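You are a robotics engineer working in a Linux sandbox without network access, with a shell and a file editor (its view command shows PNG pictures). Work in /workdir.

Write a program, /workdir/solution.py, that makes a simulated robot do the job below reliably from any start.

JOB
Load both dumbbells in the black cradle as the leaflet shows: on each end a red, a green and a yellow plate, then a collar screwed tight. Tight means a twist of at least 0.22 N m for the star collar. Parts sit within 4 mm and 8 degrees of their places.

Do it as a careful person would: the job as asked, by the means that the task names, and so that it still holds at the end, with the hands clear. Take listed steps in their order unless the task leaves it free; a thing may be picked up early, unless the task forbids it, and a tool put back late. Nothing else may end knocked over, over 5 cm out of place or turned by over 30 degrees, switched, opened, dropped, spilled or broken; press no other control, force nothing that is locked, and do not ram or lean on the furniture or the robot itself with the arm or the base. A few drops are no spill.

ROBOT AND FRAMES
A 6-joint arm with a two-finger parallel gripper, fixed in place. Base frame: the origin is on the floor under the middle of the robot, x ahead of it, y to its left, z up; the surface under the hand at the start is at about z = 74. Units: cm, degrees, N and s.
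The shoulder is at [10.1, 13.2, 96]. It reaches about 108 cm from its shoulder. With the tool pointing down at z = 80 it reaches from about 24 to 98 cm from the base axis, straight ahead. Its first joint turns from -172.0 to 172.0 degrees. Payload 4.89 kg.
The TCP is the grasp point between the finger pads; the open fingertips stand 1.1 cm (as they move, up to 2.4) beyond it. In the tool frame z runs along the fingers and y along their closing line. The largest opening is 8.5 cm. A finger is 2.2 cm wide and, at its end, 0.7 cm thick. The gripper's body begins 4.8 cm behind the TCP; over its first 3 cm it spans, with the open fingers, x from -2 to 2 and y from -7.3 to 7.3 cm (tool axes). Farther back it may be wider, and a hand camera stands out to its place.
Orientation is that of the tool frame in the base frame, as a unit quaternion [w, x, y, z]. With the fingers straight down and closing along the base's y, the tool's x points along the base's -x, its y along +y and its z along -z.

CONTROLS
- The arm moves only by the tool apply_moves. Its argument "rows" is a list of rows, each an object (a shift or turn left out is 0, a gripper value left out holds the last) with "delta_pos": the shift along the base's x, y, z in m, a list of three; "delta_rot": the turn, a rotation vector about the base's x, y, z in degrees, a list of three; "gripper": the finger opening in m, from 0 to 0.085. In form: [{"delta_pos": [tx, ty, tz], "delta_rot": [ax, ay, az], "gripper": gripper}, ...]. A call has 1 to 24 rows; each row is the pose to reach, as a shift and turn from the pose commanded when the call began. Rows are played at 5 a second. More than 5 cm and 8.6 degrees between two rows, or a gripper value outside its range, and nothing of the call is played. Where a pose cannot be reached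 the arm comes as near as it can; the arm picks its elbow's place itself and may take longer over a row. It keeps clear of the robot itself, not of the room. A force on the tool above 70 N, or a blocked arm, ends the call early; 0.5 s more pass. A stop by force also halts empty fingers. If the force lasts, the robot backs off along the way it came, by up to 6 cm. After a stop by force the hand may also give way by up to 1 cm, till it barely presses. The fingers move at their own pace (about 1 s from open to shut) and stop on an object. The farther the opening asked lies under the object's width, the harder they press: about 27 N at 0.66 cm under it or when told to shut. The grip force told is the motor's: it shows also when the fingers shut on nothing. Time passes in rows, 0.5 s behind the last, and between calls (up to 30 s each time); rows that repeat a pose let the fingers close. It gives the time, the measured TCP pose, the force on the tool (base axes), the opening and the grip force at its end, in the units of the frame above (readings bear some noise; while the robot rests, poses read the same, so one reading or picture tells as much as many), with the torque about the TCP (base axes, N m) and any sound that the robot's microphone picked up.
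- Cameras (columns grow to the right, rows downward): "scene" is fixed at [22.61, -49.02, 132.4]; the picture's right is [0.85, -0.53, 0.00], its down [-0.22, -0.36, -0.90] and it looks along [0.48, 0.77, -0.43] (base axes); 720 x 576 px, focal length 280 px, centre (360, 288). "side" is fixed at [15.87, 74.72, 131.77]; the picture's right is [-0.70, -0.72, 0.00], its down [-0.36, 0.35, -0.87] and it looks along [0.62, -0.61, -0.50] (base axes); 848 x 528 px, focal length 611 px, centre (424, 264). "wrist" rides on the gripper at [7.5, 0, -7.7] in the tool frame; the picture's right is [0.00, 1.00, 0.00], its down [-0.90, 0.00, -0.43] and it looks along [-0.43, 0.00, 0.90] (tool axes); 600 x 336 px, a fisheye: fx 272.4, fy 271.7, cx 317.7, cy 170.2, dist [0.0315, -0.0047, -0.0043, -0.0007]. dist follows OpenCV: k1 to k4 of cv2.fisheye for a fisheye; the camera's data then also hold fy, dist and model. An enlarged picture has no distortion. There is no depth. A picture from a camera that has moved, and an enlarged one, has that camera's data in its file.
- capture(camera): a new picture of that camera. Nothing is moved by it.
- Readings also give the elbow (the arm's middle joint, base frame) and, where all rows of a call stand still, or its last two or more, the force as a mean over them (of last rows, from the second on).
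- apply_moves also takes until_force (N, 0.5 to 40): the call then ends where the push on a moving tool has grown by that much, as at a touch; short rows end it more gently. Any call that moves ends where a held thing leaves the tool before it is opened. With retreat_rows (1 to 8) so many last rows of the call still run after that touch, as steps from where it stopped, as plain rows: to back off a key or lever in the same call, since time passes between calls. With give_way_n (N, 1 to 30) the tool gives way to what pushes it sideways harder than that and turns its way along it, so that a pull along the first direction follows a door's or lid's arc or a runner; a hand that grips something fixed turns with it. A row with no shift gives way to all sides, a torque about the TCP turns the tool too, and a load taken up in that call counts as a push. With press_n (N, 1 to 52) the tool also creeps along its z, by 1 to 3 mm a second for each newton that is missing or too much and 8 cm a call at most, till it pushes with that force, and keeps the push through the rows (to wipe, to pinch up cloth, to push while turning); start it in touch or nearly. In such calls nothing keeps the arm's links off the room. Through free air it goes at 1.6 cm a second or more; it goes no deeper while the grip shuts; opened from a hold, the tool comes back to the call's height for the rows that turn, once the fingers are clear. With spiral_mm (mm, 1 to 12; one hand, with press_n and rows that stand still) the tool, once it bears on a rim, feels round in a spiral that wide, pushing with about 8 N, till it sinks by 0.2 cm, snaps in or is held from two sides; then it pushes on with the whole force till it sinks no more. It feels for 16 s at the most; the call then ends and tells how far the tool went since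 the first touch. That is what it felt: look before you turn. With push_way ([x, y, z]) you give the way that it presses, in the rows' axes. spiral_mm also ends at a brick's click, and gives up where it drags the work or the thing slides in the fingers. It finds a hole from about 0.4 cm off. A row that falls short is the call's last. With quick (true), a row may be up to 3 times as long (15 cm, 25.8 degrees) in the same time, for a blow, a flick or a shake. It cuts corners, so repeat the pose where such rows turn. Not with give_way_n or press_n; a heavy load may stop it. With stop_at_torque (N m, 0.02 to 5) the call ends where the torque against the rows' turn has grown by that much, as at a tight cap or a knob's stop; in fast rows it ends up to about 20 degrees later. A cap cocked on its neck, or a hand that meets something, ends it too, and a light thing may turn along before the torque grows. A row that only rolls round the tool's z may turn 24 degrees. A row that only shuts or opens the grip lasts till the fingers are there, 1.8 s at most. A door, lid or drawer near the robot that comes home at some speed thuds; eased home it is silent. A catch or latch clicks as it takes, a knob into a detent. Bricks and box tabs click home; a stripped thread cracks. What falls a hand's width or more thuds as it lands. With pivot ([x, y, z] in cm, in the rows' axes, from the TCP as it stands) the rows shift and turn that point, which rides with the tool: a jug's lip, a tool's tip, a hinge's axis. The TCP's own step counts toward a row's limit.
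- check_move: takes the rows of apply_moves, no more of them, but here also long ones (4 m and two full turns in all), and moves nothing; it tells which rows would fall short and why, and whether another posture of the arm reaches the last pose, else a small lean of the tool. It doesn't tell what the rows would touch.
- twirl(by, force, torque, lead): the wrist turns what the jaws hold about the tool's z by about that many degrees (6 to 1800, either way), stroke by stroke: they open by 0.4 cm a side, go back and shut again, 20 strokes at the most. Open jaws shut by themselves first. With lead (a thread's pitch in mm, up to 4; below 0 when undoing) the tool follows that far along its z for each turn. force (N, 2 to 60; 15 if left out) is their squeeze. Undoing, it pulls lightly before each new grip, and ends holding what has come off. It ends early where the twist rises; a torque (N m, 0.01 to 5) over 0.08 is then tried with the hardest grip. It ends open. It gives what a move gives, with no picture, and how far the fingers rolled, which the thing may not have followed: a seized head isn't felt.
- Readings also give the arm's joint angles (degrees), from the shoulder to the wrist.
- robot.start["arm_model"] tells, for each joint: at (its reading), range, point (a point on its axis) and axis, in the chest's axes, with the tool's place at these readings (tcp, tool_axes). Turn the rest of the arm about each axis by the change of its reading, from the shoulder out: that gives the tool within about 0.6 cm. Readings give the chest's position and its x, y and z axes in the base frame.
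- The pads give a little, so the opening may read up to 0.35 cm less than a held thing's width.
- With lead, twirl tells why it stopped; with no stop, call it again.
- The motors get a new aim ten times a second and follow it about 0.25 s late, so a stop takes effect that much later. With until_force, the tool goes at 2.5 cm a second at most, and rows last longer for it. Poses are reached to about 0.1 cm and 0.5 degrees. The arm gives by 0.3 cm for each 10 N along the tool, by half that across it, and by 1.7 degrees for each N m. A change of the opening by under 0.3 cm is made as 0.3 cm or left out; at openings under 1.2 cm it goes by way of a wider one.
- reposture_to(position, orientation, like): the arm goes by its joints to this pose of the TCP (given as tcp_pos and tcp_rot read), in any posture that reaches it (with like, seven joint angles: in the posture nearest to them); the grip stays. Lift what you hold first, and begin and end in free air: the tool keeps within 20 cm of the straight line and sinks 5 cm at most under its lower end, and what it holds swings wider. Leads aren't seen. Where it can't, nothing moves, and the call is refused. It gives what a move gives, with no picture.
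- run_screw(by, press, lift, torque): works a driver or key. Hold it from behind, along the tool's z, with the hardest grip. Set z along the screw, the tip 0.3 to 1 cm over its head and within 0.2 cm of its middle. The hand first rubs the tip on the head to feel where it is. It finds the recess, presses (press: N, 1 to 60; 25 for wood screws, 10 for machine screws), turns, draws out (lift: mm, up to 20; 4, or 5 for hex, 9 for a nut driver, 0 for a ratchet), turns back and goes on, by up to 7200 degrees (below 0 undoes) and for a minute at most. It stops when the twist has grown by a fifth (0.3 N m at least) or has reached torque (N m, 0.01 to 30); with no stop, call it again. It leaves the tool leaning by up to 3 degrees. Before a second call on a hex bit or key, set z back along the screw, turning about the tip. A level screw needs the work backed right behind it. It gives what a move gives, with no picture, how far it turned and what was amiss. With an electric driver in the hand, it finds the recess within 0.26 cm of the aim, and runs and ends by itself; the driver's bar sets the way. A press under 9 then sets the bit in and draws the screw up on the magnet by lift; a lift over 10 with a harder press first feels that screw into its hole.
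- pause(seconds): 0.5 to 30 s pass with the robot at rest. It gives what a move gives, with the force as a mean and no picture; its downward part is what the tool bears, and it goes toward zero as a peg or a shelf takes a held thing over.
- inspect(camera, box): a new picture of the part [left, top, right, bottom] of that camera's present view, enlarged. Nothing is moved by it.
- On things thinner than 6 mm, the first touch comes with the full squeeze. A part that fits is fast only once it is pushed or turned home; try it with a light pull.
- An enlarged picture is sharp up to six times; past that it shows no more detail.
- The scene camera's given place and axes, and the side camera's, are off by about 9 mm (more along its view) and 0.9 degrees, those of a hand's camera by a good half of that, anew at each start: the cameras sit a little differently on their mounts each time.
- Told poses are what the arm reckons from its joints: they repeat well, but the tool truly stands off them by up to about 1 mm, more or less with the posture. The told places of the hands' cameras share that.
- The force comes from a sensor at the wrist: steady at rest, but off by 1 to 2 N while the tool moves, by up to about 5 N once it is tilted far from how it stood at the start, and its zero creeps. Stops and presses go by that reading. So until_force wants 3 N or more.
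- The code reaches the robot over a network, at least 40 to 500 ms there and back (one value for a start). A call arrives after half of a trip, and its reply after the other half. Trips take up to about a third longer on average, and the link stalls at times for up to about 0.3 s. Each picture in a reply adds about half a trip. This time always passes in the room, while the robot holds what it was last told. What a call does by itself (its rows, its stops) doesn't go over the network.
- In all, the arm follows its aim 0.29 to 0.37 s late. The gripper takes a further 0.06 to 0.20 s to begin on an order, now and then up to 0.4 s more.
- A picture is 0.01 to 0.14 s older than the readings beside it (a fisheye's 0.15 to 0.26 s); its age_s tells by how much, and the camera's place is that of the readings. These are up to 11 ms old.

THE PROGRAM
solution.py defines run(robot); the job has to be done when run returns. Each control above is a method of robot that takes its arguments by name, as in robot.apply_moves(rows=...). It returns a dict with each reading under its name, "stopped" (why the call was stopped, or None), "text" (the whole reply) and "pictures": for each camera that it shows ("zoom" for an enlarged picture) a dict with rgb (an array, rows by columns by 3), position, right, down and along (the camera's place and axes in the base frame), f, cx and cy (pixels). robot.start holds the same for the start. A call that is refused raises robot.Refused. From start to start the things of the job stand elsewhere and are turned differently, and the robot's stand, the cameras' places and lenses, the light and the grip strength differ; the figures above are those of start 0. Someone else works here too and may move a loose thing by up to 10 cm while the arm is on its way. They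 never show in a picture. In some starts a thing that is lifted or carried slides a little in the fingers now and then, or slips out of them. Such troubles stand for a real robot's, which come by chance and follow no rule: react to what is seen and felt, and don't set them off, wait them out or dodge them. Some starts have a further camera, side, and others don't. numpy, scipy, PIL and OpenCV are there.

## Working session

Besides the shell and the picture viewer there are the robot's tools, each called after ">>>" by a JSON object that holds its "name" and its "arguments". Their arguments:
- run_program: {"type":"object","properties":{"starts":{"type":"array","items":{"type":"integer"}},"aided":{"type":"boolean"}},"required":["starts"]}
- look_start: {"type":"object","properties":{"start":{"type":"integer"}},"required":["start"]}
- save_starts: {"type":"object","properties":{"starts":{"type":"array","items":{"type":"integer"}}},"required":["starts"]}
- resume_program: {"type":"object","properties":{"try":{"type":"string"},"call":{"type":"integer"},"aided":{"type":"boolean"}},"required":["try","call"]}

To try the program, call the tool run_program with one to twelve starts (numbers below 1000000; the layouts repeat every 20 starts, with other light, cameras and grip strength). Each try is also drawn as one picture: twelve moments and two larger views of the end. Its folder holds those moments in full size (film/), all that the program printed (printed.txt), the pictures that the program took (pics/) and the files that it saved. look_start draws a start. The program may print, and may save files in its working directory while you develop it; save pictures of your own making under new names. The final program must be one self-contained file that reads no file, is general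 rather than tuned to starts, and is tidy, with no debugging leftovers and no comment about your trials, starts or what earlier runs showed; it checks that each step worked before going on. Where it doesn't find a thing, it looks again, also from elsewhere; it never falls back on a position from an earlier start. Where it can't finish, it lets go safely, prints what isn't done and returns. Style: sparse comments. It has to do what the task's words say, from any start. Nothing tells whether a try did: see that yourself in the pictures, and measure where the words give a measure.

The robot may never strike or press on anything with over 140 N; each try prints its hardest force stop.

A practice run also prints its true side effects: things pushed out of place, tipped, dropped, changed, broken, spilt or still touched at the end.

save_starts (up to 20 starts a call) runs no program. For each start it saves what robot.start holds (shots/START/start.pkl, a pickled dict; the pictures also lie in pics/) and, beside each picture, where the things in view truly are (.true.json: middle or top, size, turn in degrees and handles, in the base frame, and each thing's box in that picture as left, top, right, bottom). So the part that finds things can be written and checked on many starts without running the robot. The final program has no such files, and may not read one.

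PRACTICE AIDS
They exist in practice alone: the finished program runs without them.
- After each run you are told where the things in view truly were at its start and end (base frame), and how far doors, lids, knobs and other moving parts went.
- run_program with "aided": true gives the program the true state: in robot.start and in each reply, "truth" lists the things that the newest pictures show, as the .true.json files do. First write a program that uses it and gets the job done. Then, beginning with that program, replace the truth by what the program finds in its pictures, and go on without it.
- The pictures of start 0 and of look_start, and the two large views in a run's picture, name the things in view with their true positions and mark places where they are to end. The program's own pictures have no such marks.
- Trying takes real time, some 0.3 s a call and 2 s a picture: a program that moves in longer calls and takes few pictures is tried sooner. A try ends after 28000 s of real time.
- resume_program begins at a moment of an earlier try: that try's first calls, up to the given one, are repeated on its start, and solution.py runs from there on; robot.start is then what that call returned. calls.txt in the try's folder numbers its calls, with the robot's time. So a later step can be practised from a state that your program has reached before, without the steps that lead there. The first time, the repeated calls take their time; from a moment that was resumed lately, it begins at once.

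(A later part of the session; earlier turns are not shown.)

```bash
cd /workdir; wc -l src/*.py; cat src/a_base.py src/b_view.py
```

```text
   93 src/a_base.py
   98 src/b_view.py
  175 src/c_fit.py
  252 src/d_find.py
  233 src/e_arm.py
  162 src/f_room.py
  232 src/g_bench.py
  654 src/h_job.py
   11 src/z_run.py
 1910 total
"""Loads two dumbbells in their cradle: bars, red, green and yellow plates, then the collars.

Lengths are in cm, angles in degrees. All work is done in the bench frame: its origin is on the
table top under the middle of the cradle, x points away from the robot and y runs along the bars.
"""
from collections import Counter
from contextlib import suppress
from dataclasses import dataclass
from itertools import product

import cv2
import numpy as np
from scipy import ndimage, stats
from scipy.spatial import ConvexHull
from scipy.spatial.transform import Rotation

X, Y, Z = np.eye(3)
DOWN, FLAT = np.diag([-1.0, 1.0, -1.0]), np.array([X, Z, -Y]).T
TABLE_GUESS = 74.0
CAMERA_AT = np.array([7.5, 0.0, -7.7])
CAMERA_TILT, MAST_HEADING = 25.5, -103.0
WIDE_ZOOM, PLATE_ZOOM, COLLAR_ZOOM = [190, 0, 446, 230], [198, 76, 438, 336], [208, 116, 428, 336]
SAFE_Z, COLLAR_LEAN, STIFFNESS = 23.0, 55.0, 55.0

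BAR_X, AXIS_Z = 7.0, 10.5
BAR_HALF, FLANGE_D, BAR_LYING_Z = 13.1, 6.8, 2.1
BAR_WIDTHS, COLLAR_WIDTHS = (2.3, 3.1), (4.8, 6.1)
RACK_X, RACK_Y, RACK_FLOOR = 7.5, (19.5, 41.5), 0.6
WORK_Y, OVERHANG_MARGIN = 43.0, 1.1
COLLAR_H, COLLAR_TIPS, COLLAR_SEAT, CLEAR = 1.8, 5.75, 11.5, 15.0
PITCH, TIGHT = 0.6, 0.22


@dataclass(frozen=True)
class Plate:
    """seat and release are distances from a bar's middle; tips is how near the fingertips come to the centre."""
    colour: str
    radius: float
    thick: float
    seat: float
    release: float
    tips: float

    @property
    def widths(self):
        return self.thick - 0.4, self.thick + 0.3


RED = Plate('red', 5.75, 1.4, 7.5, 7.5, 2.8)
GREEN = Plate('green', 4.95, 1.3, 8.85, 11.0, 2.4)
YELLOW = Plate('yellow', 3.95, 1.1, 10.05, 11.9, 1.8)
PLATES = (RED, GREEN, YELLOW)
ENDS = [(x, side) for side in (1, -1) for x in (BAR_X, -BAR_X)]


class Trouble(Exception):
    """A step did not work out."""


def vec(*values):
    return np.array(values, float)


def unit(v):
    return v / (np.linalg.norm(v) + 1e-12)


def rot(axis, degrees):
    return Rotation.from_rotvec(unit(np.asarray(axis, float)) * degrees, degrees=True).as_matrix()


def turn_between(a, b):
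    return Rotation.from_matrix(b @ a.T).as_rotvec(degrees=True)


def wrap(angle, period):
    return (angle + period / 2) % period - period / 2


class Frame:
    def __init__(self, origin=(0, 0, TABLE_GUESS), yaw=0.0):
        self.origin, self.yaw, self.R = np.array(origin, float), yaw, rot(Z, yaw)

    def local(self, p):
        return (np.asarray(p, float) - self.origin) @ self.R

    def world(self, p):
        return np.asarray(p, float) @ self.R.T + self.origin

    def moved(self, shift, yaw=0.0):
        return Frame(self.world(shift), self.yaw + yaw)


# ---------------------------------------------------------------- pictures

class View:
    """A picture with its camera, placed in a frame; eye is the camera's mounting error."""

    def __init__(self, picture, frame, eye=np.zeros(6), fingers=()):
        self.fingers = fingers
        self.rgb = np.ascontiguousarray(picture['rgb'])
        self.h, self.w = self.rgb.shape[:2]
        u, _, vt = np.linalg.svd(np.array([picture[k] for k in ('right', 'down', 'along')], float))
        self.told = frame.local(picture['position']), u @ vt @ frame.R
        self.f = vec(picture['f'], picture.get('fy', picture['f']))
        self.centre = vec(picture['cx'], picture['cy']) - 0.5
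        self.dist = picture['dist'] if picture.get('model') == 'fisheye' else None
        self.mount(eye)

    def mount(self, eye):
        place, axes = self.told
        self.place = place + eye[:3] @ axes
        self.axes = Rotation.from_rotvec(eye[3:], degrees=True).as_matrix().T @ axes

    def rebase(self, shift, yaw):
        step = Frame(shift, yaw)
        self.told = step.local(self.told[0]), self.told[1] @ step.R
        self.fingers = [step.local(part) for part in self.fingers]

    def project(self, points):
        q = (np.asarray(points, float) - self.place) @ self.axes.T
        if self.dist is None:
            return q[..., :2] / np.maximum(q[..., 2:], 1e-2) * self.f + self.centre
        r = np.hypot(q[..., 0], q[..., 1]) + 1e-9
        t = np.arctan2(r, q[..., 2])
        bent = t * (1 + t * t * np.polyval(self.dist[::-1], np.minimum(t, 1.4) ** 2))
        return q[..., :2] * (bent / r)[..., None] * self.f + self.centre

    def inside(self, uv, margin=0):
        return ((uv >= margin) & (uv <= vec(self.w, self.h) - 1 - margin)).all(-1)

    def read(self, image, points):
        """Values of an image of this view at a 2-D array of points; zero outside."""
        uv = np.clip(self.project(points), -1e4, 1e4).astype(np.float32)
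        return cv2.remap(image, uv[..., 0], uv[..., 1], cv2.INTER_LINEAR)


def channels(rgb, blur=0.7):
    return cv2.GaussianBlur(rgb.astype(np.float32), (0, 0), blur).transpose(2, 0, 1) + 6


def ramp(value, low, high):
    return np.clip((value - low) / (high - low), 0, 1).astype(np.float32)


def colour_map(rgb, colour):
    r, g, b = channels(rgb)
    if colour == 'red':
        return ramp(r / np.maximum(g, b), 1.6, 2.2)
    if colour == 'green':
        return ramp(g / np.maximum(r, 0.9 * b), 1.15, 1.5)
    return ramp(np.minimum(r, g) / b, 1.9, 2.8) * ramp(g / r, 0.55, 0.68)


def grid(xs, ys, z):
    x, y = np.meshgrid(xs, ys, indexing='ij')
    return np.dstack([x, y, np.full_like(x, z)])


def find_bench(pictures, frame=Frame()):
    """Rough bench frame from the two rows of plates and the dark cradle between them."""
    xs, ys, half = np.arange(-40.0, 170), np.arange(-150.0, 151), 50
    red, green, dark, light = np.zeros((4, len(xs), len(ys)), np.float32)
    for picture in pictures:
        view = View(picture, frame)
        value = channels(view.rgb)[0]
        level = np.percentile(value, 92)
        red += view.read(colour_map(view.rgb, 'red'), grid(xs, ys, 7.0))
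        green += view.read(colour_map(view.rgb, 'green'), grid(xs, ys, 6.0))
        dark += view.read(ramp(value / level, 0.6, 0.35), grid(xs, ys, 0.5))
        light += view.read(ramp(value / level, 0.45, 0.7), grid(xs, ys, 0.0))
    maps = [m / len(pictures) for m in (red, green, dark, light)]
    cells = grid(np.arange(-half, half + 1.0), np.arange(-half, half + 1.0), 0)
    best = 0.0, None
    for yaw in np.arange(-90.0, 90.1, 2.5):
        x, y, _ = (cells @ rot(Z, yaw)).transpose(2, 0, 1)

        def mean(image, region):
            return np.maximum(cv2.filter2D(image, -1, region.astype(np.float32) / region.sum()), 0)

        score = mean(maps[2], (abs(x) < 11) & (abs(y) < 6)) ** 2
        score *= mean(maps[3], (x > -22) & (x < 12) & (abs(y) < 16) & ((abs(y) > 8) | (x < -13)))
        for side in (-1, 1):
            rack = (abs(x - RACK_X) < 4) & (side * y > RACK_Y[0] - 1) & (side * y < RACK_Y[1] + 1)
            score *= np.sqrt(mean(maps[0], rack) * mean(maps[1], rack))
        i, j = np.unravel_index(score.argmax(), score.shape)
        if score[i, j] > best[0]:
            best = float(score[i, j]), frame.moved((xs[i], ys[j], 0), yaw)
    return best
```

```bash
cd /workdir; cat src/e_arm.py src/f_room.py
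```

```text
# ---------------------------------------------------------------- arm

def fingertip(opening):
    """How far the fingertips stand beyond the TCP."""
    return 2.4 - 5.7 * (1 - np.sqrt(1 - ((opening / 2 - 0.62) / 5.7) ** 2))


def hand(yaw, lean=0.0, roll=0.0):
    """Tool axes: fingers down, leaning so that the camera rises (lean) or sideways (roll)."""
    return rot(Z, yaw) @ rot(Y, lean) @ rot(X, roll) @ DOWN


def split_yaw(R):
    _, _, z, w = Rotation.from_matrix(R @ DOWN).as_quat()
    yaw = wrap(np.degrees(2 * np.arctan2(z, w)), 360)
    return yaw, Rotation.from_matrix(rot(Z, -yaw) @ R @ DOWN).as_rotvec()


def blend(a, b, t):
    """Orientation between a and b that never winds the wrist through its back."""
    (yaw_a, swing_a), (yaw_b, swing_b) = split_yaw(a), split_yaw(b)
    swing = Rotation.from_rotvec(swing_a + t * (swing_b - swing_a)).as_matrix()
    return rot(Z, yaw_a + t * (yaw_b - yaw_a)) @ swing @ DOWN


class Kinematics:
    def __init__(self, start):
        model = start['arm_model']
        self.used = [i for i, axis in enumerate(model['axis']) if np.any(axis)]
        chest = np.array(start['chest axes'], float).T
        origin = np.array(start['chest position'], float)
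        self.zero = np.array(model['at'])[self.used]
        self.low, self.high = np.array(model['range'])[self.used].T + [[3], [-3]]
        self.points = np.array(model['point'])[self.used] @ chest.T + origin
        self.axes = np.array([unit(chest @ model['axis'][i]) for i in self.used])
        self.tcp, self.tool = chest @ model['tcp'] + origin, chest @ np.array(model['tool_axes']).T

    def forward(self, q):
        turns = Rotation.from_rotvec(self.axes * (q - self.zero)[:, None], degrees=True).as_matrix()
        R, t, points, axes = np.eye(3), np.zeros(3), [], []
        for turn, point, axis in zip(turns, self.points, self.axes):
            points.append(R @ point + t)
            axes.append(R @ axis)
            R, t = R @ turn, t + R @ (point - turn @ point)
        return R @ self.tcp + t, R @ self.tool, np.array(points), np.array(axes)

    def inverse(self, p, R, q):
        last = np.inf
        for count in range(40):
            tcp, tool, points, axes = self.forward(q)
            error = np.r_[p - tcp, 30 * np.radians(turn_between(tool, R))]
            size = np.linalg.norm(error)
            if size < 0.05:
                return q
            if count > 8 and size > 0.97 * last:
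                break
            J, last = np.r_[np.cross(axes, tcp - points).T, 30 * axes.T], size
            step = np.degrees(np.linalg.solve(J.T @ J + 0.5 * np.eye(len(q)), J.T @ error))
            q = np.clip(q + step * min(1, 25 / abs(step).max()), self.low, self.high)
        return None

    def posture(self, p, R, q=None):
        """Joint angles for a pose in the base frame, or None where it is out of easy reach; q is a guess."""
        if q is None:
            q, swing = self.zero.copy(), np.degrees(np.arctan2(p[1], p[0]) - np.arctan2(self.tcp[1], self.tcp[0]))
            q[0] += swing
            q[-1] += swing - split_yaw(R)[0] + split_yaw(self.tool)[0]
        q = self.inverse(p, R, q)
        return q if q is not None and q[0] > MAST_HEADING and q[2] < 148 and 15 < q[4] < 165 else None


class Arm:
    """Moves the tool in the bench frame. p and R are the pose aimed at, at and axes the measured one."""

    def __init__(self, robot):
        self.robot, self.frame, self.eye, self.fault = robot, Frame(), np.zeros(6), None
        self.kinematics = Kinematics(robot.start)
        self.read(robot.start)
        self.sync()

    def read(self, reply):
        self.reply = reply
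        w, x, y, z = reply['tcp_rot']
        self.at = self.frame.local(reply['tcp_pos'])
        self.axes = self.frame.R.T @ Rotation.from_quat([x, y, z, w]).as_matrix()
        self.force = np.array(reply.get('mean force', reply['wrist_force'])) @ self.frame.R
        self.torque = np.array(reply['ft_torque']) @ self.frame.R
        self.opening = reply['gripper_width']

    def sync(self):
        self.p, self.R = self.at.copy(), self.axes.copy()

    def use_frame(self, frame):
        self.frame = frame
        self.read(self.reply)
        self.sync()

    def joints(self, p, R, guess=None):
        return self.kinematics.posture(self.frame.world(p), self.frame.R @ R, guess)

    def row(self, p, R, opening=None):
        row = {'delta_pos': (self.frame.R @ (p - self.p) / 100).tolist(),
               'delta_rot': (self.frame.R @ turn_between(self.R, R)).tolist()}
        return row if opening is None else {**row, 'gripper': opening / 100}

    def play(self, poses, **options):
        """Plays (p, R, opening) poses; tells whether all of them ran, and keeps why not in fault."""
        for first in range(0, len(poses), 24):
            chunk = poses[first:first + 24]
            try:
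                self.read(self.robot.apply_moves(rows=[self.row(*pose) for pose in chunk], **options))
                short = any(key.startswith('out of reach') for key in self.reply)
                self.fault = self.reply['stopped'] or ('the arm fell short' if short else None)
            except self.robot.Refused as refusal:
                self.fault = f'a move was refused: {refusal}'
            if self.fault:
                self.sync()
                return False
            self.p, self.R = chunk[-1][:2]
        return True

    def line(self, start, end, opening=None, step=4.0):
        """Rows from one (p, R) to another, easing in and out."""
        (p0, R0), (p1, R1) = start, end
        turn = sum(np.linalg.norm(turn_between(blend(R0, R1, t), blend(R0, R1, t + 0.25)))
                   for t in (0, 0.25, 0.5, 0.75))
        length = max(np.linalg.norm(p1 - p0) / step, turn / 7.5)
        count = int(np.ceil(length + (1.5 if length > 1.5 else 1e-6)))
        speed = np.minimum(np.minimum(np.arange(count) + 1, count - np.arange(count)) / 2, 1)
        return [(p0 + t * (p1 - p0), blend(R0, R1, t), opening) for t in np.cumsum(speed) / speed.sum()]

    def move(self, p=None, R=None, opening=None, step=4.0, rest=0, **options):
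        end = self.p if p is None else np.array(p, float), self.R if R is None else R
        poses = self.line((self.p, self.R), end, opening, step)
        return self.play(poses + poses[-1:] * rest, **options)

    def go(self, p=None, R=None, opening=None, step=4.0, rest=1):
        """A move through free air."""
        if not self.move(p, R, opening, step, rest):
            raise Trouble(self.fault)
        self.sync()

    def inward(self, p):
        return unit((self.frame.local(self.kinematics.points[0]) - p) * (1, 1, 0))

    def overhead(self, p, R, height=SAFE_Z):
        """The point above p, drawn in toward the robot as far as reach demands."""
        for pull in range(0, 13, 2):
            point = vec(*p[:2], max(height, p[2])) + pull * self.inward(p)
            if self.joints(point, R) is not None:
                return point
        return vec(*p[:2], max(height, p[2]))

    def can_follow(self, stops):
        """Whether the arm can go from one (p, R) to the next without stretching out more than at the ends."""
        q, elbows = None, []
        for a, b in zip(stops, stops[1:]):
            for p, R, _ in self.line(a, b)[::2]:
                q = self.joints(p, R, q)
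                if q is None:
                    return False
                elbows.append(q[2])
        return min(elbows) >= min(25, elbows[0] - 3, elbows[-1] - 3)

    def route(self, start, end):
        """Stops between two (p, R): by way of points nearer to the robot, or of an upright hand, where need be."""
        (p0, R0), (p1, R1) = start, end
        for upright in (False, True):
            for pull in (0, 7, 14, 21):
                a, b = p0 + pull * self.inward(p0), p1 + pull * self.inward(p1)
                middle = [(a, hand(split_yaw(R0)[0])), (b, hand(split_yaw(R1)[0]))] * upright
                stops = [(a, R0)] * (pull > 0) + middle + [(b, R1)] * (pull > 0) + [end]
                if self.can_follow([start, *stops]):
                    return stops
        return [end]

    def can_go(self, path, R):
        """Whether the robot's own check passes the way from here to a point overhead, and on along a path."""
        stops = [(self.overhead(self.p, self.R), self.R)]
        stops += self.route(stops[0], (path[0], R))
        poses = [pose for a, b in zip(stops, stops[1:]) for pose in self.line(a, b)]
        poses = poses[::len(poses) // 18 + 1] + [(p, R) for p in path]
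        return 'would fall short' not in self.robot.check_move(rows=[self.row(*pose) for pose in poses])

    def cross(self, p, R, opening=None, step=4.0, rest=0):
        stops = self.route((self.p, self.R), (p, R))
        for stop in stops:
            self.go(*stop, opening, step, rest if stop is stops[-1] else 0)

    def rise(self, height=SAFE_Z):
        if self.p[2] < height - 1:
            self.go(self.overhead(self.p, self.R, height), rest=0)

    def travel(self, p, R, opening=None, height=SAFE_Z, rest=1):
        """Up, across and down to a pose."""
        self.rise(height)
        if p[2] < height - 1:
            self.cross(self.overhead(p, R, height), R, opening)
            self.go(p, R, opening, rest=rest)
        else:
            self.cross(p, R, opening, rest=rest)

    def grip(self, opening):
        self.play([(self.p, self.R, opening)] * 4)

    def press(self, p, limit, step):
        """Moves toward p till something pushes back with about the limit; gives that push."""
        start, R, way, free = self.p, self.R, unit(p - self.p), self.force.copy()
        push, touched = 0.0, False
        for _ in range(20):
            left = (p - self.p) @ way
            if push > 0.7 * limit or left < 0.02:
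                break
            if touched or push > 0.3 * limit:
                touched = False
                if not self.move(self.p + way * min(left, (limit - push) / STIFFNESS + 0.02), rest=2):
                    raise Trouble(self.fault)
            elif not self.move(p, step=step, rest=2, until_force=limit):
                if 'as was asked' not in self.fault:
                    raise Trouble(self.fault)
                self.p, self.R, touched = start + way * ((self.at - start) @ way), R, True
            push = float((free - self.force) @ way)
        return push

    def view(self, box=None):
        """A new wrist picture, whole or enlarged."""
        if box is None:
            picture = self.robot.capture(camera='wrist')['pictures']['wrist']
        else:
            picture = self.robot.inspect(camera='wrist', box=box)['pictures']['zoom']
        return View(picture, self.frame, self.eye, placed(finger_parts(self.opening), self.at, self.axes))


# ---------------------------------------------------------------- room for the hand

def hand_balls(opening):
    """Balls (x, y, z, radius) that cover the gripper and its camera, in the tool frame."""
    w, tip = opening / 2, fingertip(opening)
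    half = [(x, w + 0.35, z, 0.5) for x in (-0.7, 0.7) for z in tip - np.arange(0.4, 3.8, 0.8)]
    half += [(x, y, z, r) for x in (-0.7, 0.7) for y, z, r in (
        (w + 1.0, tip - 4.2, 1.0), (w + 2.0, tip - 5.3, 1.2), (4.2 + 0.35 * w, -5.4, 1.7), (4.6 + 0.25 * w, -8, 1.8))]
    body = [(0, 0, z, 4.5) for z in (-9.5, -13, -16.5, -20)] + [(8.2, 0, -9.2, 3), (5, 0, -12, 2.5), (-5, 0, -10, 2)]
    return np.array(half + [(x, -y, z, r) for x, y, z, r in half] + body)


def wrist_balls(arm, q):
    """Balls that cover the wrist joints and the forearm, in the bench frame."""
    tcp, tool, points, axes = arm.kinematics.forward(q)
    last = tcp - 24.2 * tool[:, 2]
    middle = last + axes[4] * ((points[3] - last) @ axes[4])
    first = middle + axes[3] * (((points[0] - middle) @ axes[3]))
    elbow = points[2] + axes[3] * ((first - points[2]) @ axes[3])
    links = ((tcp - 20 * tool[:, 2], last), (last, middle), (middle, first), (first, (first + elbow) / 2))
    centres = np.concatenate([np.linspace(a, b + 1.5 * unit(b - a), 5) for a, b in links])
    return np.c_[arm.frame.local(centres), np.full(len(centres), 4.7)]


def rim_balls(radius, centre, axes):
    return np.c_[lathe([(0, radius - 0.5)], 20) @ axes.T + centre, np.full(20, 0.5)]


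def swept(balls, path):
    steps = [p for a, b in zip(path, path[1:]) for p in np.linspace(a, b, int(np.linalg.norm(b - a) / 1.5) + 2)]
    return np.concatenate([balls + (*p, 0) for p in steps or path])


class Room:
    """Convex obstacles, and how far the arm keeps from them. The fingers may come down to the table."""

    def __init__(self, arm, parts, table):
        self.arm = arm
        self.table, *self.hulls = [np.unique(ConvexHull(part).equations.round(4), axis=0) for part in (table, *parts)]

    def gap(self, balls):
        def nearest(balls, hull):
            return ((balls[:, :3] @ hull[:, :3].T + hull[:, 3]).max(1) - balls[:, 3]).min(initial=np.inf)

        return min(nearest(balls[balls[:, 3] > 1.1], self.table), *(nearest(balls, hull) for hull in self.hulls))

    def hand_gap(self, path, R, opening, least_ball=0.0):
        balls = hand_balls(opening)
        balls = balls[balls[:, 3] > least_ball]
        return self.gap(swept(np.c_[balls[:, :3] @ R.T, balls[:, 3]], path))

    def clearance(self, path, R, opening, least_ball=0.0):
        """Least gap along a path of TCP positions; minus infinity where the arm can't follow it."""
        gap = self.hand_gap(path, R, opening, least_ball)
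        for p in path:
            q = self.arm.joints(p, R)
            if q is None:
                return -np.inf
            gap = min(gap, self.gap(wrist_balls(self.arm, q)))
        return gap


@dataclass
class Grasp:
    """The tool's pose, the part's centre in the tool frame, the opening, and the point to come from."""
    p: np.ndarray
    R: np.ndarray
    hold: np.ndarray
    opening: float
    near: np.ndarray


def best_grasp(room, centre, options, enough=1.5, shift=None, load=None):
    """The roomiest of the options (R, hold, opening, way back, cost), and its gap less its cost.

    With a shift, the hand also has to go that way before it leaves. A load's balls leave with the hand."""
    best, worth = None, -np.inf
    for R, hold, opening, way, cost in sorted(options, key=lambda option: option[-1]):
        p = centre - R @ hold
        if worth >= enough - cost:
            break
        if room.hand_gap([p], R, opening) > max(0.15, worth + cost):
            near = p + 9 * way
            path = [room.arm.overhead(near, R), near, p] + ([] if shift is None else [p + shift, near + shift])
            gap = room.clearance(path, R, opening)
            if load is not None:
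                gap = min(gap, room.gap(swept(load, [3 * way, 9 * way, path[0] - p])))
            if gap > 0.15 and min(gap, enough) - cost > worth and room.arm.can_go(path, R):
                best, worth = Grasp(p, R, hold, opening, near), min(gap, enough) - cost
    return best, worth


def collar_grasp(room, centre, options, enough=1.5):
    return best_grasp(room, centre, options, enough, load=rim_balls(COLLAR_TIPS / 2, centre, FLAT))


def bar_options(yaw):
    for turn in (90, -90):
        for roll in (0, 8, -8, 16, -16):
            for opening in (5.5, 4.2):
                sink = (opening / 2 + 0.7) * np.sin(np.radians(abs(roll)))
                hold = vec(0, 0, fingertip(2.8) - (BAR_LYING_Z - 0.5 - sink))
                yield hand(wrap(yaw + turn, 360), 0, roll), hold, opening, Z, abs(roll) / 40 + (5.5 - opening) / 8


def collar_hold(lean):
    """Centre of a collar in the tool frame, when a finger's low corner just clears the table."""
    R = hand(0, lean)
    corner = vec(-1.1 if lean >= 0 else 1.1, 0, fingertip(COLLAR_TIPS))
    aside = 1.1 * (1 - abs(lean) / 45) * (-1 if lean >= 0 else 1)
    return corner + vec(aside, 0, COLLAR_H / 2 - 0.3) @ R


def collar_options(yaw, leans, turns, openings, prefer=0.0):
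    for lean, turn, opening in product(leans, turns, openings):
        heading = wrap(yaw + turn, 360)
        cost = abs(heading - prefer) / 900 + (abs(lean) - abs(leans[0])) / 300 + (openings[0] - opening)
        R = hand(heading, lean)
        for way in (Z, -R[:, 2])[:1 + (abs(lean) > 20)]:
            yield R, collar_hold(lean), opening, way, cost + 0.1 * (way is not Z) + 0.3 * (turn % 30 > 0)


def mounting_options(yaw, prefer=0.0):
    return collar_options(yaw, [COLLAR_LEAN], range(30, 360, 60), [7.0], prefer)


def moving_options(yaw):
    return collar_options(yaw, (0, 15, -15, 30, -28, 45, 55), range(0, 360, 15), (7.0, 6.6))


def bore_options(thick):
    """Ways to set the shut fingertips, by their lower corner, into the bore of a lying part."""
    for yaw, lean, roll in product(range(-165, 166, 15), (25, 40, 55, -25, 12, -12, 0), (0, 12, -12)):
        R = hand(yaw, lean, roll)
        hold = vec(-np.clip(lean / 25, -1.1, 1.1), 0, fingertip(0)) + (0.6 - thick / 2) * Z @ R
        for way in (Z, -R[:, 2])[:1 + (abs(lean) > 20)]:
            yield R, hold, 0, way, (abs(lean - 30) + abs(roll)) / 150


def plate_hold(plate, tilt, shallow=0.0):
    """Centre of a plate in the tool frame, when it hangs under the middle of the pads of a tilted hand."""
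    return 0.9 * Z + rot(Y, tilt) @ Z * (plate.tips + 1.5 + shallow)


def pinch_options(plate, axes):
    """Ways to take a plate by its faces, however it stands."""
    for flip, angle in product((0, 180), range(0, 360, 10)):
        R = axes @ rot(Z, flip) @ rot(Y, angle)
        for skew, shallow in product((25, 40, 0, -30), (0, 0.5, 1)) if R[2, 2] < 0.1 else ():
            cost = abs(skew - 25) / 120 + shallow / 3 + abs(split_yaw(R)[0]) / 900 + (1 + R[2, 2]) / 3
            yield R, plate_hold(plate, skew, shallow), plate.thick + 1.6, -R[:, 2], cost


def wall_options(plate, axes):
    """Ways to take a lying plate with one finger in its bore and the other outside its rim."""
    up = axes[:, 1] * np.sign(axes[2, 1])
    slant = Rotation.align_vectors([up], [Z])[0].as_matrix()
    depth = fingertip(plate.radius - 0.8) - plate.thick / 2 + 0.25
    for yaw, side in product(range(-150, 151, 15), (-1, 1)) if up[2] > 0.75 else ():
        yield slant @ hand(yaw), vec(0, side * (plate.radius + 0.85) / 2, depth), plate.radius + 0.15, up, abs(yaw) / 400
```

```bash
cd /workdir; cat src/g_bench.py
```

```text
# ---------------------------------------------------------------- what stands where

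def look_pose(target, distance, yaw, tilt):
    R = hand(yaw, CAMERA_TILT - 11 - tilt)
    return target + distance * rot(Z, yaw) @ rot(Y, -tilt) @ Z - R @ CAMERA_AT, R


def distinct(spotted, apart):
    """The best of (score, position, ...) items that lie close together, best first."""
    kept = []
    for item in sorted(spotted, key=lambda item: -item[0]):
        if all(np.linalg.norm(item[1] - other[1]) > apart for other in kept):
            kept.append(item)
    return kept


class Bench:
    """Looks at the bench and keeps track of the parts."""
    PLACES = [(-3, -30), (10, 0), (-14, 0), (-3, 30), (-16, 30), (-16, -30), (16, -30), (0, -14), (0, 14), (16, 30)]

    def __init__(self, arm):
        self.arm, self.wood, self.leaflet, self.edge, self.free = arm, None, None, None, None
        self.lying_bars, self.lying_collars, self.racked, self.doubted, self.strays = [], [], [], [], []
        self.cradled, self.loaded, self.collared = {}, {end: {} for end in ENDS}, []

    def look(self, target, distance, yaw=0, tilt=15, box=None):
        for more, share in product(range(0, 41, 8), (1, 0.6, 0.3)):
            p, R = look_pose(vec(*target), distance, yaw * share, tilt + more)
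            if self.arm.joints(p, R) is not None:
                self.arm.travel(p, R, 8.5, min(SAFE_Z, p[2]), rest=2)
                return self.arm.view(box)
        raise Trouble('a place is out of sight')

    def rebase(self, views, shift, yaw):
        self.arm.use_frame(self.arm.frame.moved(shift, yaw))
        for view in views:
            view.rebase(shift, yaw)
            view.mount(self.arm.eye)

    def refine(self, views, reaches):
        shift, yaw, self.arm.eye, found = calibrate(views, self.arm.eye, reaches)
        self.rebase(views, shift, yaw)
        note('calibrated', self.arm.frame.origin, self.arm.frame.yaw, self.arm.eye, found)  #dbg
        if found < 0.6:
            raise Trouble('the cradle was not made out')

    def locate(self, pictures):
        """Sets the bench frame and the camera's mounting, and takes stock."""
        arm = self.arm
        score, frame = find_bench(pictures)
        if score < 0.004:
            raise Trouble('the cradle and its racks were not seen')
        arm.use_frame(frame)
        views = [self.look((0, 0, 0), 45, box=WIDE_ZOOM)]
        x, y, z, yaw = rough_cradle(views[0])[1]
        self.rebase(views, (x, y, z), yaw)
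        for yaw, tilt in ((90, 40), (70, 10), (0, 45), (-70, 10), (-90, 40)):
            views.append(self.look((0, 0, 5), 33, yaw, tilt, WIDE_ZOOM))
        self.refine(views, (36, 28, 20, 14, 9, 6, 4, 3, 2))
        wide = []
        for x, y in self.PLACES[:4]:
            wide.append(self.look((x, y, 0), 39))
            if y == 0:
                views.append(arm.view(WIDE_ZOOM))
        self.refine(views + wide, (5, 4, 3, 2, 2))
        self.wood = table_warmth(wide[2])
        self.edge = find_table_edge(wide[2], self.wood)
        score, foot, yaw = find_leaflet(wide[1], self.wood)
        self.leaflet = (foot, yaw) if score > 0.5 else (vec(15, 0, 0), 0)
        note('edge, leaflet', self.edge, self.leaflet)  #dbg
        self.survey(wide)

    def look_round(self):
        """Wrist pictures from high over the table, to either side and ahead."""
        arm, pictures = self.arm, []
        arm.use_frame(Frame())
        arm.eye = np.zeros(6)
        for yaw in (-30, 30, 0):
            arm.travel(rot(Z, yaw) @ vec(58, 0, 40), hand(yaw), 8.5, rest=2)
            pictures.append(arm.robot.capture(camera='wrist')['pictures']['wrist'])
        return pictures

    def survey(self, views=()):
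        """Takes stock of all parts, looking from more places while some are missing."""
        for x in (BAR_X, -BAR_X):
            if x not in self.cradled:
                self.check_bar(x)
        for side in (1, -1) if len(self.cradled) == 2 else ():
            self.check_stacks(side)
        views = list(views) or [self.look((x, y, 0), 39) for x, y in self.PLACES[:4]]
        self.racked = [(plate, p) for view, side in ((views[0], -1), (views[3], 1))
                       for plate in PLATES for _, p in spot_plates(view, plate, side)
                       if all(np.linalg.norm(p - place) > 1.5 for place in self.doubted)]
        self.strays, self.doubted, bars, collars, examined = [], [], [], [], []
        want_bars, want_collars = 2 - len(self.cradled), 4 - len(self.collared)
        for k, (x, y) in enumerate(self.PLACES):
            if k >= len(views):
                views.append(self.look((x, y, 0), 39))
            collars = distinct(collars + spot_collars(views[k], self.wood), 4)[:want_collars]
            bars = distinct(bars + spot_bars(views[k], self.wood), 10)[:want_bars] if want_bars else []
            if k >= 3:
                self.find_strays(views, examined)
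                sure = sum(score > 0.45 for score, _, _ in collars)
                if len(bars) == want_bars and sure == want_collars and not any(map(self.missing, PLATES)):
                    break
        self.lying_bars = [(p, yaw) for _, p, yaw in bars]
        self.lying_collars = [p for _, p, _ in collars]
        self.free = np.max([Plan(view, self.wood, 0).table for view in views], 0)
        note('racks', [(a.colour[0], p[1]) for a, p in self.racked])  #dbg
        note('stock', bars, collars)  #dbg

    def plates(self):
        """Every plate that is accounted for, as (plate, centre, axes)."""
        loaded = [(plate, vec(x, side * out, AXIS_Z - 0.1)) for (x, side), stack in self.loaded.items()
                  for plate, out in stack.items()]
        return [(plate, p, np.eye(3)) for plate, p in loaded + self.racked] + self.strays

    def missing(self, plate):
        return sum(kind == plate for kind, _, _ in self.plates()) < len(ENDS)

    def plate_parts(self, kinds=PLATES):
        return [plate_part(plate, 24) @ axes.T + p for plate, p, axes in self.plates() if plate in kinds]

    def fixtures(self, bars):
        racks = [box((RACK_X, side * 30.5, 1.5), (8, 26.6, 3)) for side in (-1, 1)]
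        return cradle_parts() + racks + [part for x in bars for part in placed(bar_parts(), (x, 0, AXIS_Z))]

    def find_strays(self, views, examined):
        for plate in filter(self.missing, PLATES):
            for score, place in distinct(spot_strays(views, plate, self.plate_parts([plate])), 5)[:3]:
                note('stray?', plate, score, place)  #dbg
                if self.missing(plate) and all(np.linalg.norm(place - p) > 3 for p in examined):
                    examined.append(place)
                    self.examine(plate, place)

    def examine(self, plate, place):
        """Looks at a place from three sides, and notes the plate that lies, leans or stands there."""
        views = []
        for yaw, tilt in ((70, 38), (0, 10), (-70, 38)):
            with suppress(Trouble):
                views.append(self.look((*place[:2], 3), 36, yaw, tilt, WIDE_ZOOM))
        if len(views) < 2:
            return
        cover = self.plate_parts() + self.fixtures(self.cradled)
        p, axes = pose_stray(views, plate, place, self.plate_parts([plate]), cover)
        p, axes, found = fit_plate(views, plate, p, axes, [1, 1, 1, 8, 8], (12, 8, 5, 3, 2), self.plate_parts([plate]))
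        note('examined', plate, p, axes[:, 1], found)  #dbg
        if found > 0.4 and p[1] > -WORK_Y:
            self.strays.append((plate, p, axes))

    def table(self):
        x, slope = self.edge
        return np.array([(front, y, z) for y in (-90, 90) for front in (x + slope * y, 60) for z in (-3.5, 0)])

    def room(self, without=None, finished=False, more=()):
        """The obstacles of now or of the time when the collars go on, but for the thing at one place."""
        def other(p):
            return without is None or np.linalg.norm(p - without) > 1

        foot, yaw = self.leaflet
        board = np.array([(x, y, z) for x, z in ((0, 0), (13.5, 27), (20, 0)) for y in (-22, 22)])
        parts = self.fixtures((BAR_X, -BAR_X) if finished else self.cradled) + placed([board], foot, rot(Z, yaw))
        parts += [box((0, -WORK_Y - 17, 2.5), (46, 30, 5)), *more]
        parts += [collar_part() @ FLAT + p for p in self.lying_collars if other(p)]
        for x, side in ENDS if finished else self.collared:
            parts.append(collar_part() + (x, side * COLLAR_SEAT, AXIS_Z))
        if finished:
            parts += [plate_part(plate, 16) + (x, side * plate.seat, AXIS_Z) for x, side in ENDS for plate in PLATES]
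        else:
            parts += [plate_part(plate, 16) @ axes.T + p for plate, p, axes in self.plates() if other(p)]
            parts += [part for p, yaw in self.lying_bars if other(p) for part in placed(bar_parts(), p, rot(Z, yaw))]
        return Room(self.arm, parts, self.table())

    def free_spots(self):
        """Bare places on the front of the table, the roomiest first."""
        room = ndimage.distance_transform_edt(self.free > 0.5) * Plan.cell
        spots = [(min(room[i, j], 7.5) - 0.02 * abs(y) - 0.1 * abs(x + 16), vec(x, y, COLLAR_H / 2))
                 for i, x in list(enumerate(Plan.xs))[::4] for j, y in list(enumerate(Plan.ys))[::4]
                 if x < 0 and abs(y) < 40 and room[i, j] > 4.5
                 and all(np.hypot(x - p[0], y - p[1]) > 9 for p in self.lying_collars)]
        return [p for _, p in distinct(spots, 3)]

    def refind_collar(self, k):
        """Looks for collar k round its last place; gives its position and yaw."""
        old, others = self.lying_collars[k], self.lying_collars[:k] + self.lying_collars[k + 1:]
        for yaw in (0, 60 * np.sign(old[1])):
            seen = spot_collars(self.look(old, 30, -yaw, 8 + abs(yaw) / 4), self.wood)
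            note('collar', seen)  #dbg
            seen = [(found - np.linalg.norm(p - old) / 100, p, yaw) for found, p, yaw in seen
                    if np.linalg.norm(p - old) < 14 and all(np.linalg.norm(p - other) > 3 for other in others)]
            if seen:
                _, self.lying_collars[k], yaw = distinct(seen, 3)[0]
                return self.lying_collars[k], yaw
        raise Trouble('a collar is not where it was')

    def refind_bar(self):
        """Looks for the next bar round its last place; gives its position and yaw."""
        old, yaw = self.lying_bars[0]
        view = self.look(old, 30, wrap(yaw, 180))
        for _, p, yaw in distinct(spot_bars(view, self.wood), 10):
            if np.linalg.norm(p - old) < 14:
                p, yaw, found = fit_lying(view, self.wood, bar_shine(), p, yaw, (7, 5, 3, 2, 2))
                note('bar', p, yaw, found)  #dbg
                if found > 0.5:
                    self.lying_bars[0] = p, yaw
                    return p, yaw
        raise Trouble('a bar is not where it was')

    def check_bar(self, x):
        """Notes whether a bar lies in the cradle at x, and how far along it lies off its place."""
        view, best = self.look((x, 0, AXIS_Z), 22, tilt=8), 0.45
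        self.cradled.pop(x, None)
        for y in (0, 0.8, -0.8, 1.6, -1.6, 2.4, -2.4):
            p, yaw, found = fit_lying(view, self.wood, bar_shine(), vec(x, y, AXIS_Z), 0, (7, 5, 3, 2), cradle_parts())
            if found > best and abs(p[0] - x) < 0.6 and abs(yaw) < 3:
                best, self.cradled[x] = found, p[1]
            note('cradled', x, p, yaw, found)  #dbg

    def check_stacks(self, side):
        """Notes which plates sit on the bars' ends of one side, and how far out."""
        view = self.look((0, side * 9.5, AXIS_Z), 30, tilt=12, box=WIDE_ZOOM)
        for x in (BAR_X, -BAR_X):
            before, self.loaded[x, side] = self.loaded[x, side], {}
            for plate in PLATES:
                p = spot_on_bar(view, plate, x, side)
                p, _, found = fit_plate([view], plate, p, np.eye(3), [0.3, 0.5, 0.1, 2, 2], (8, 5, 3, 2))
                note('stack', x, side, plate.colour, p, found)  #dbg
                if found < (0.35 if plate in before else 0.55):
                    break
                self.loaded[x, side][plate] = side * p[1]
```

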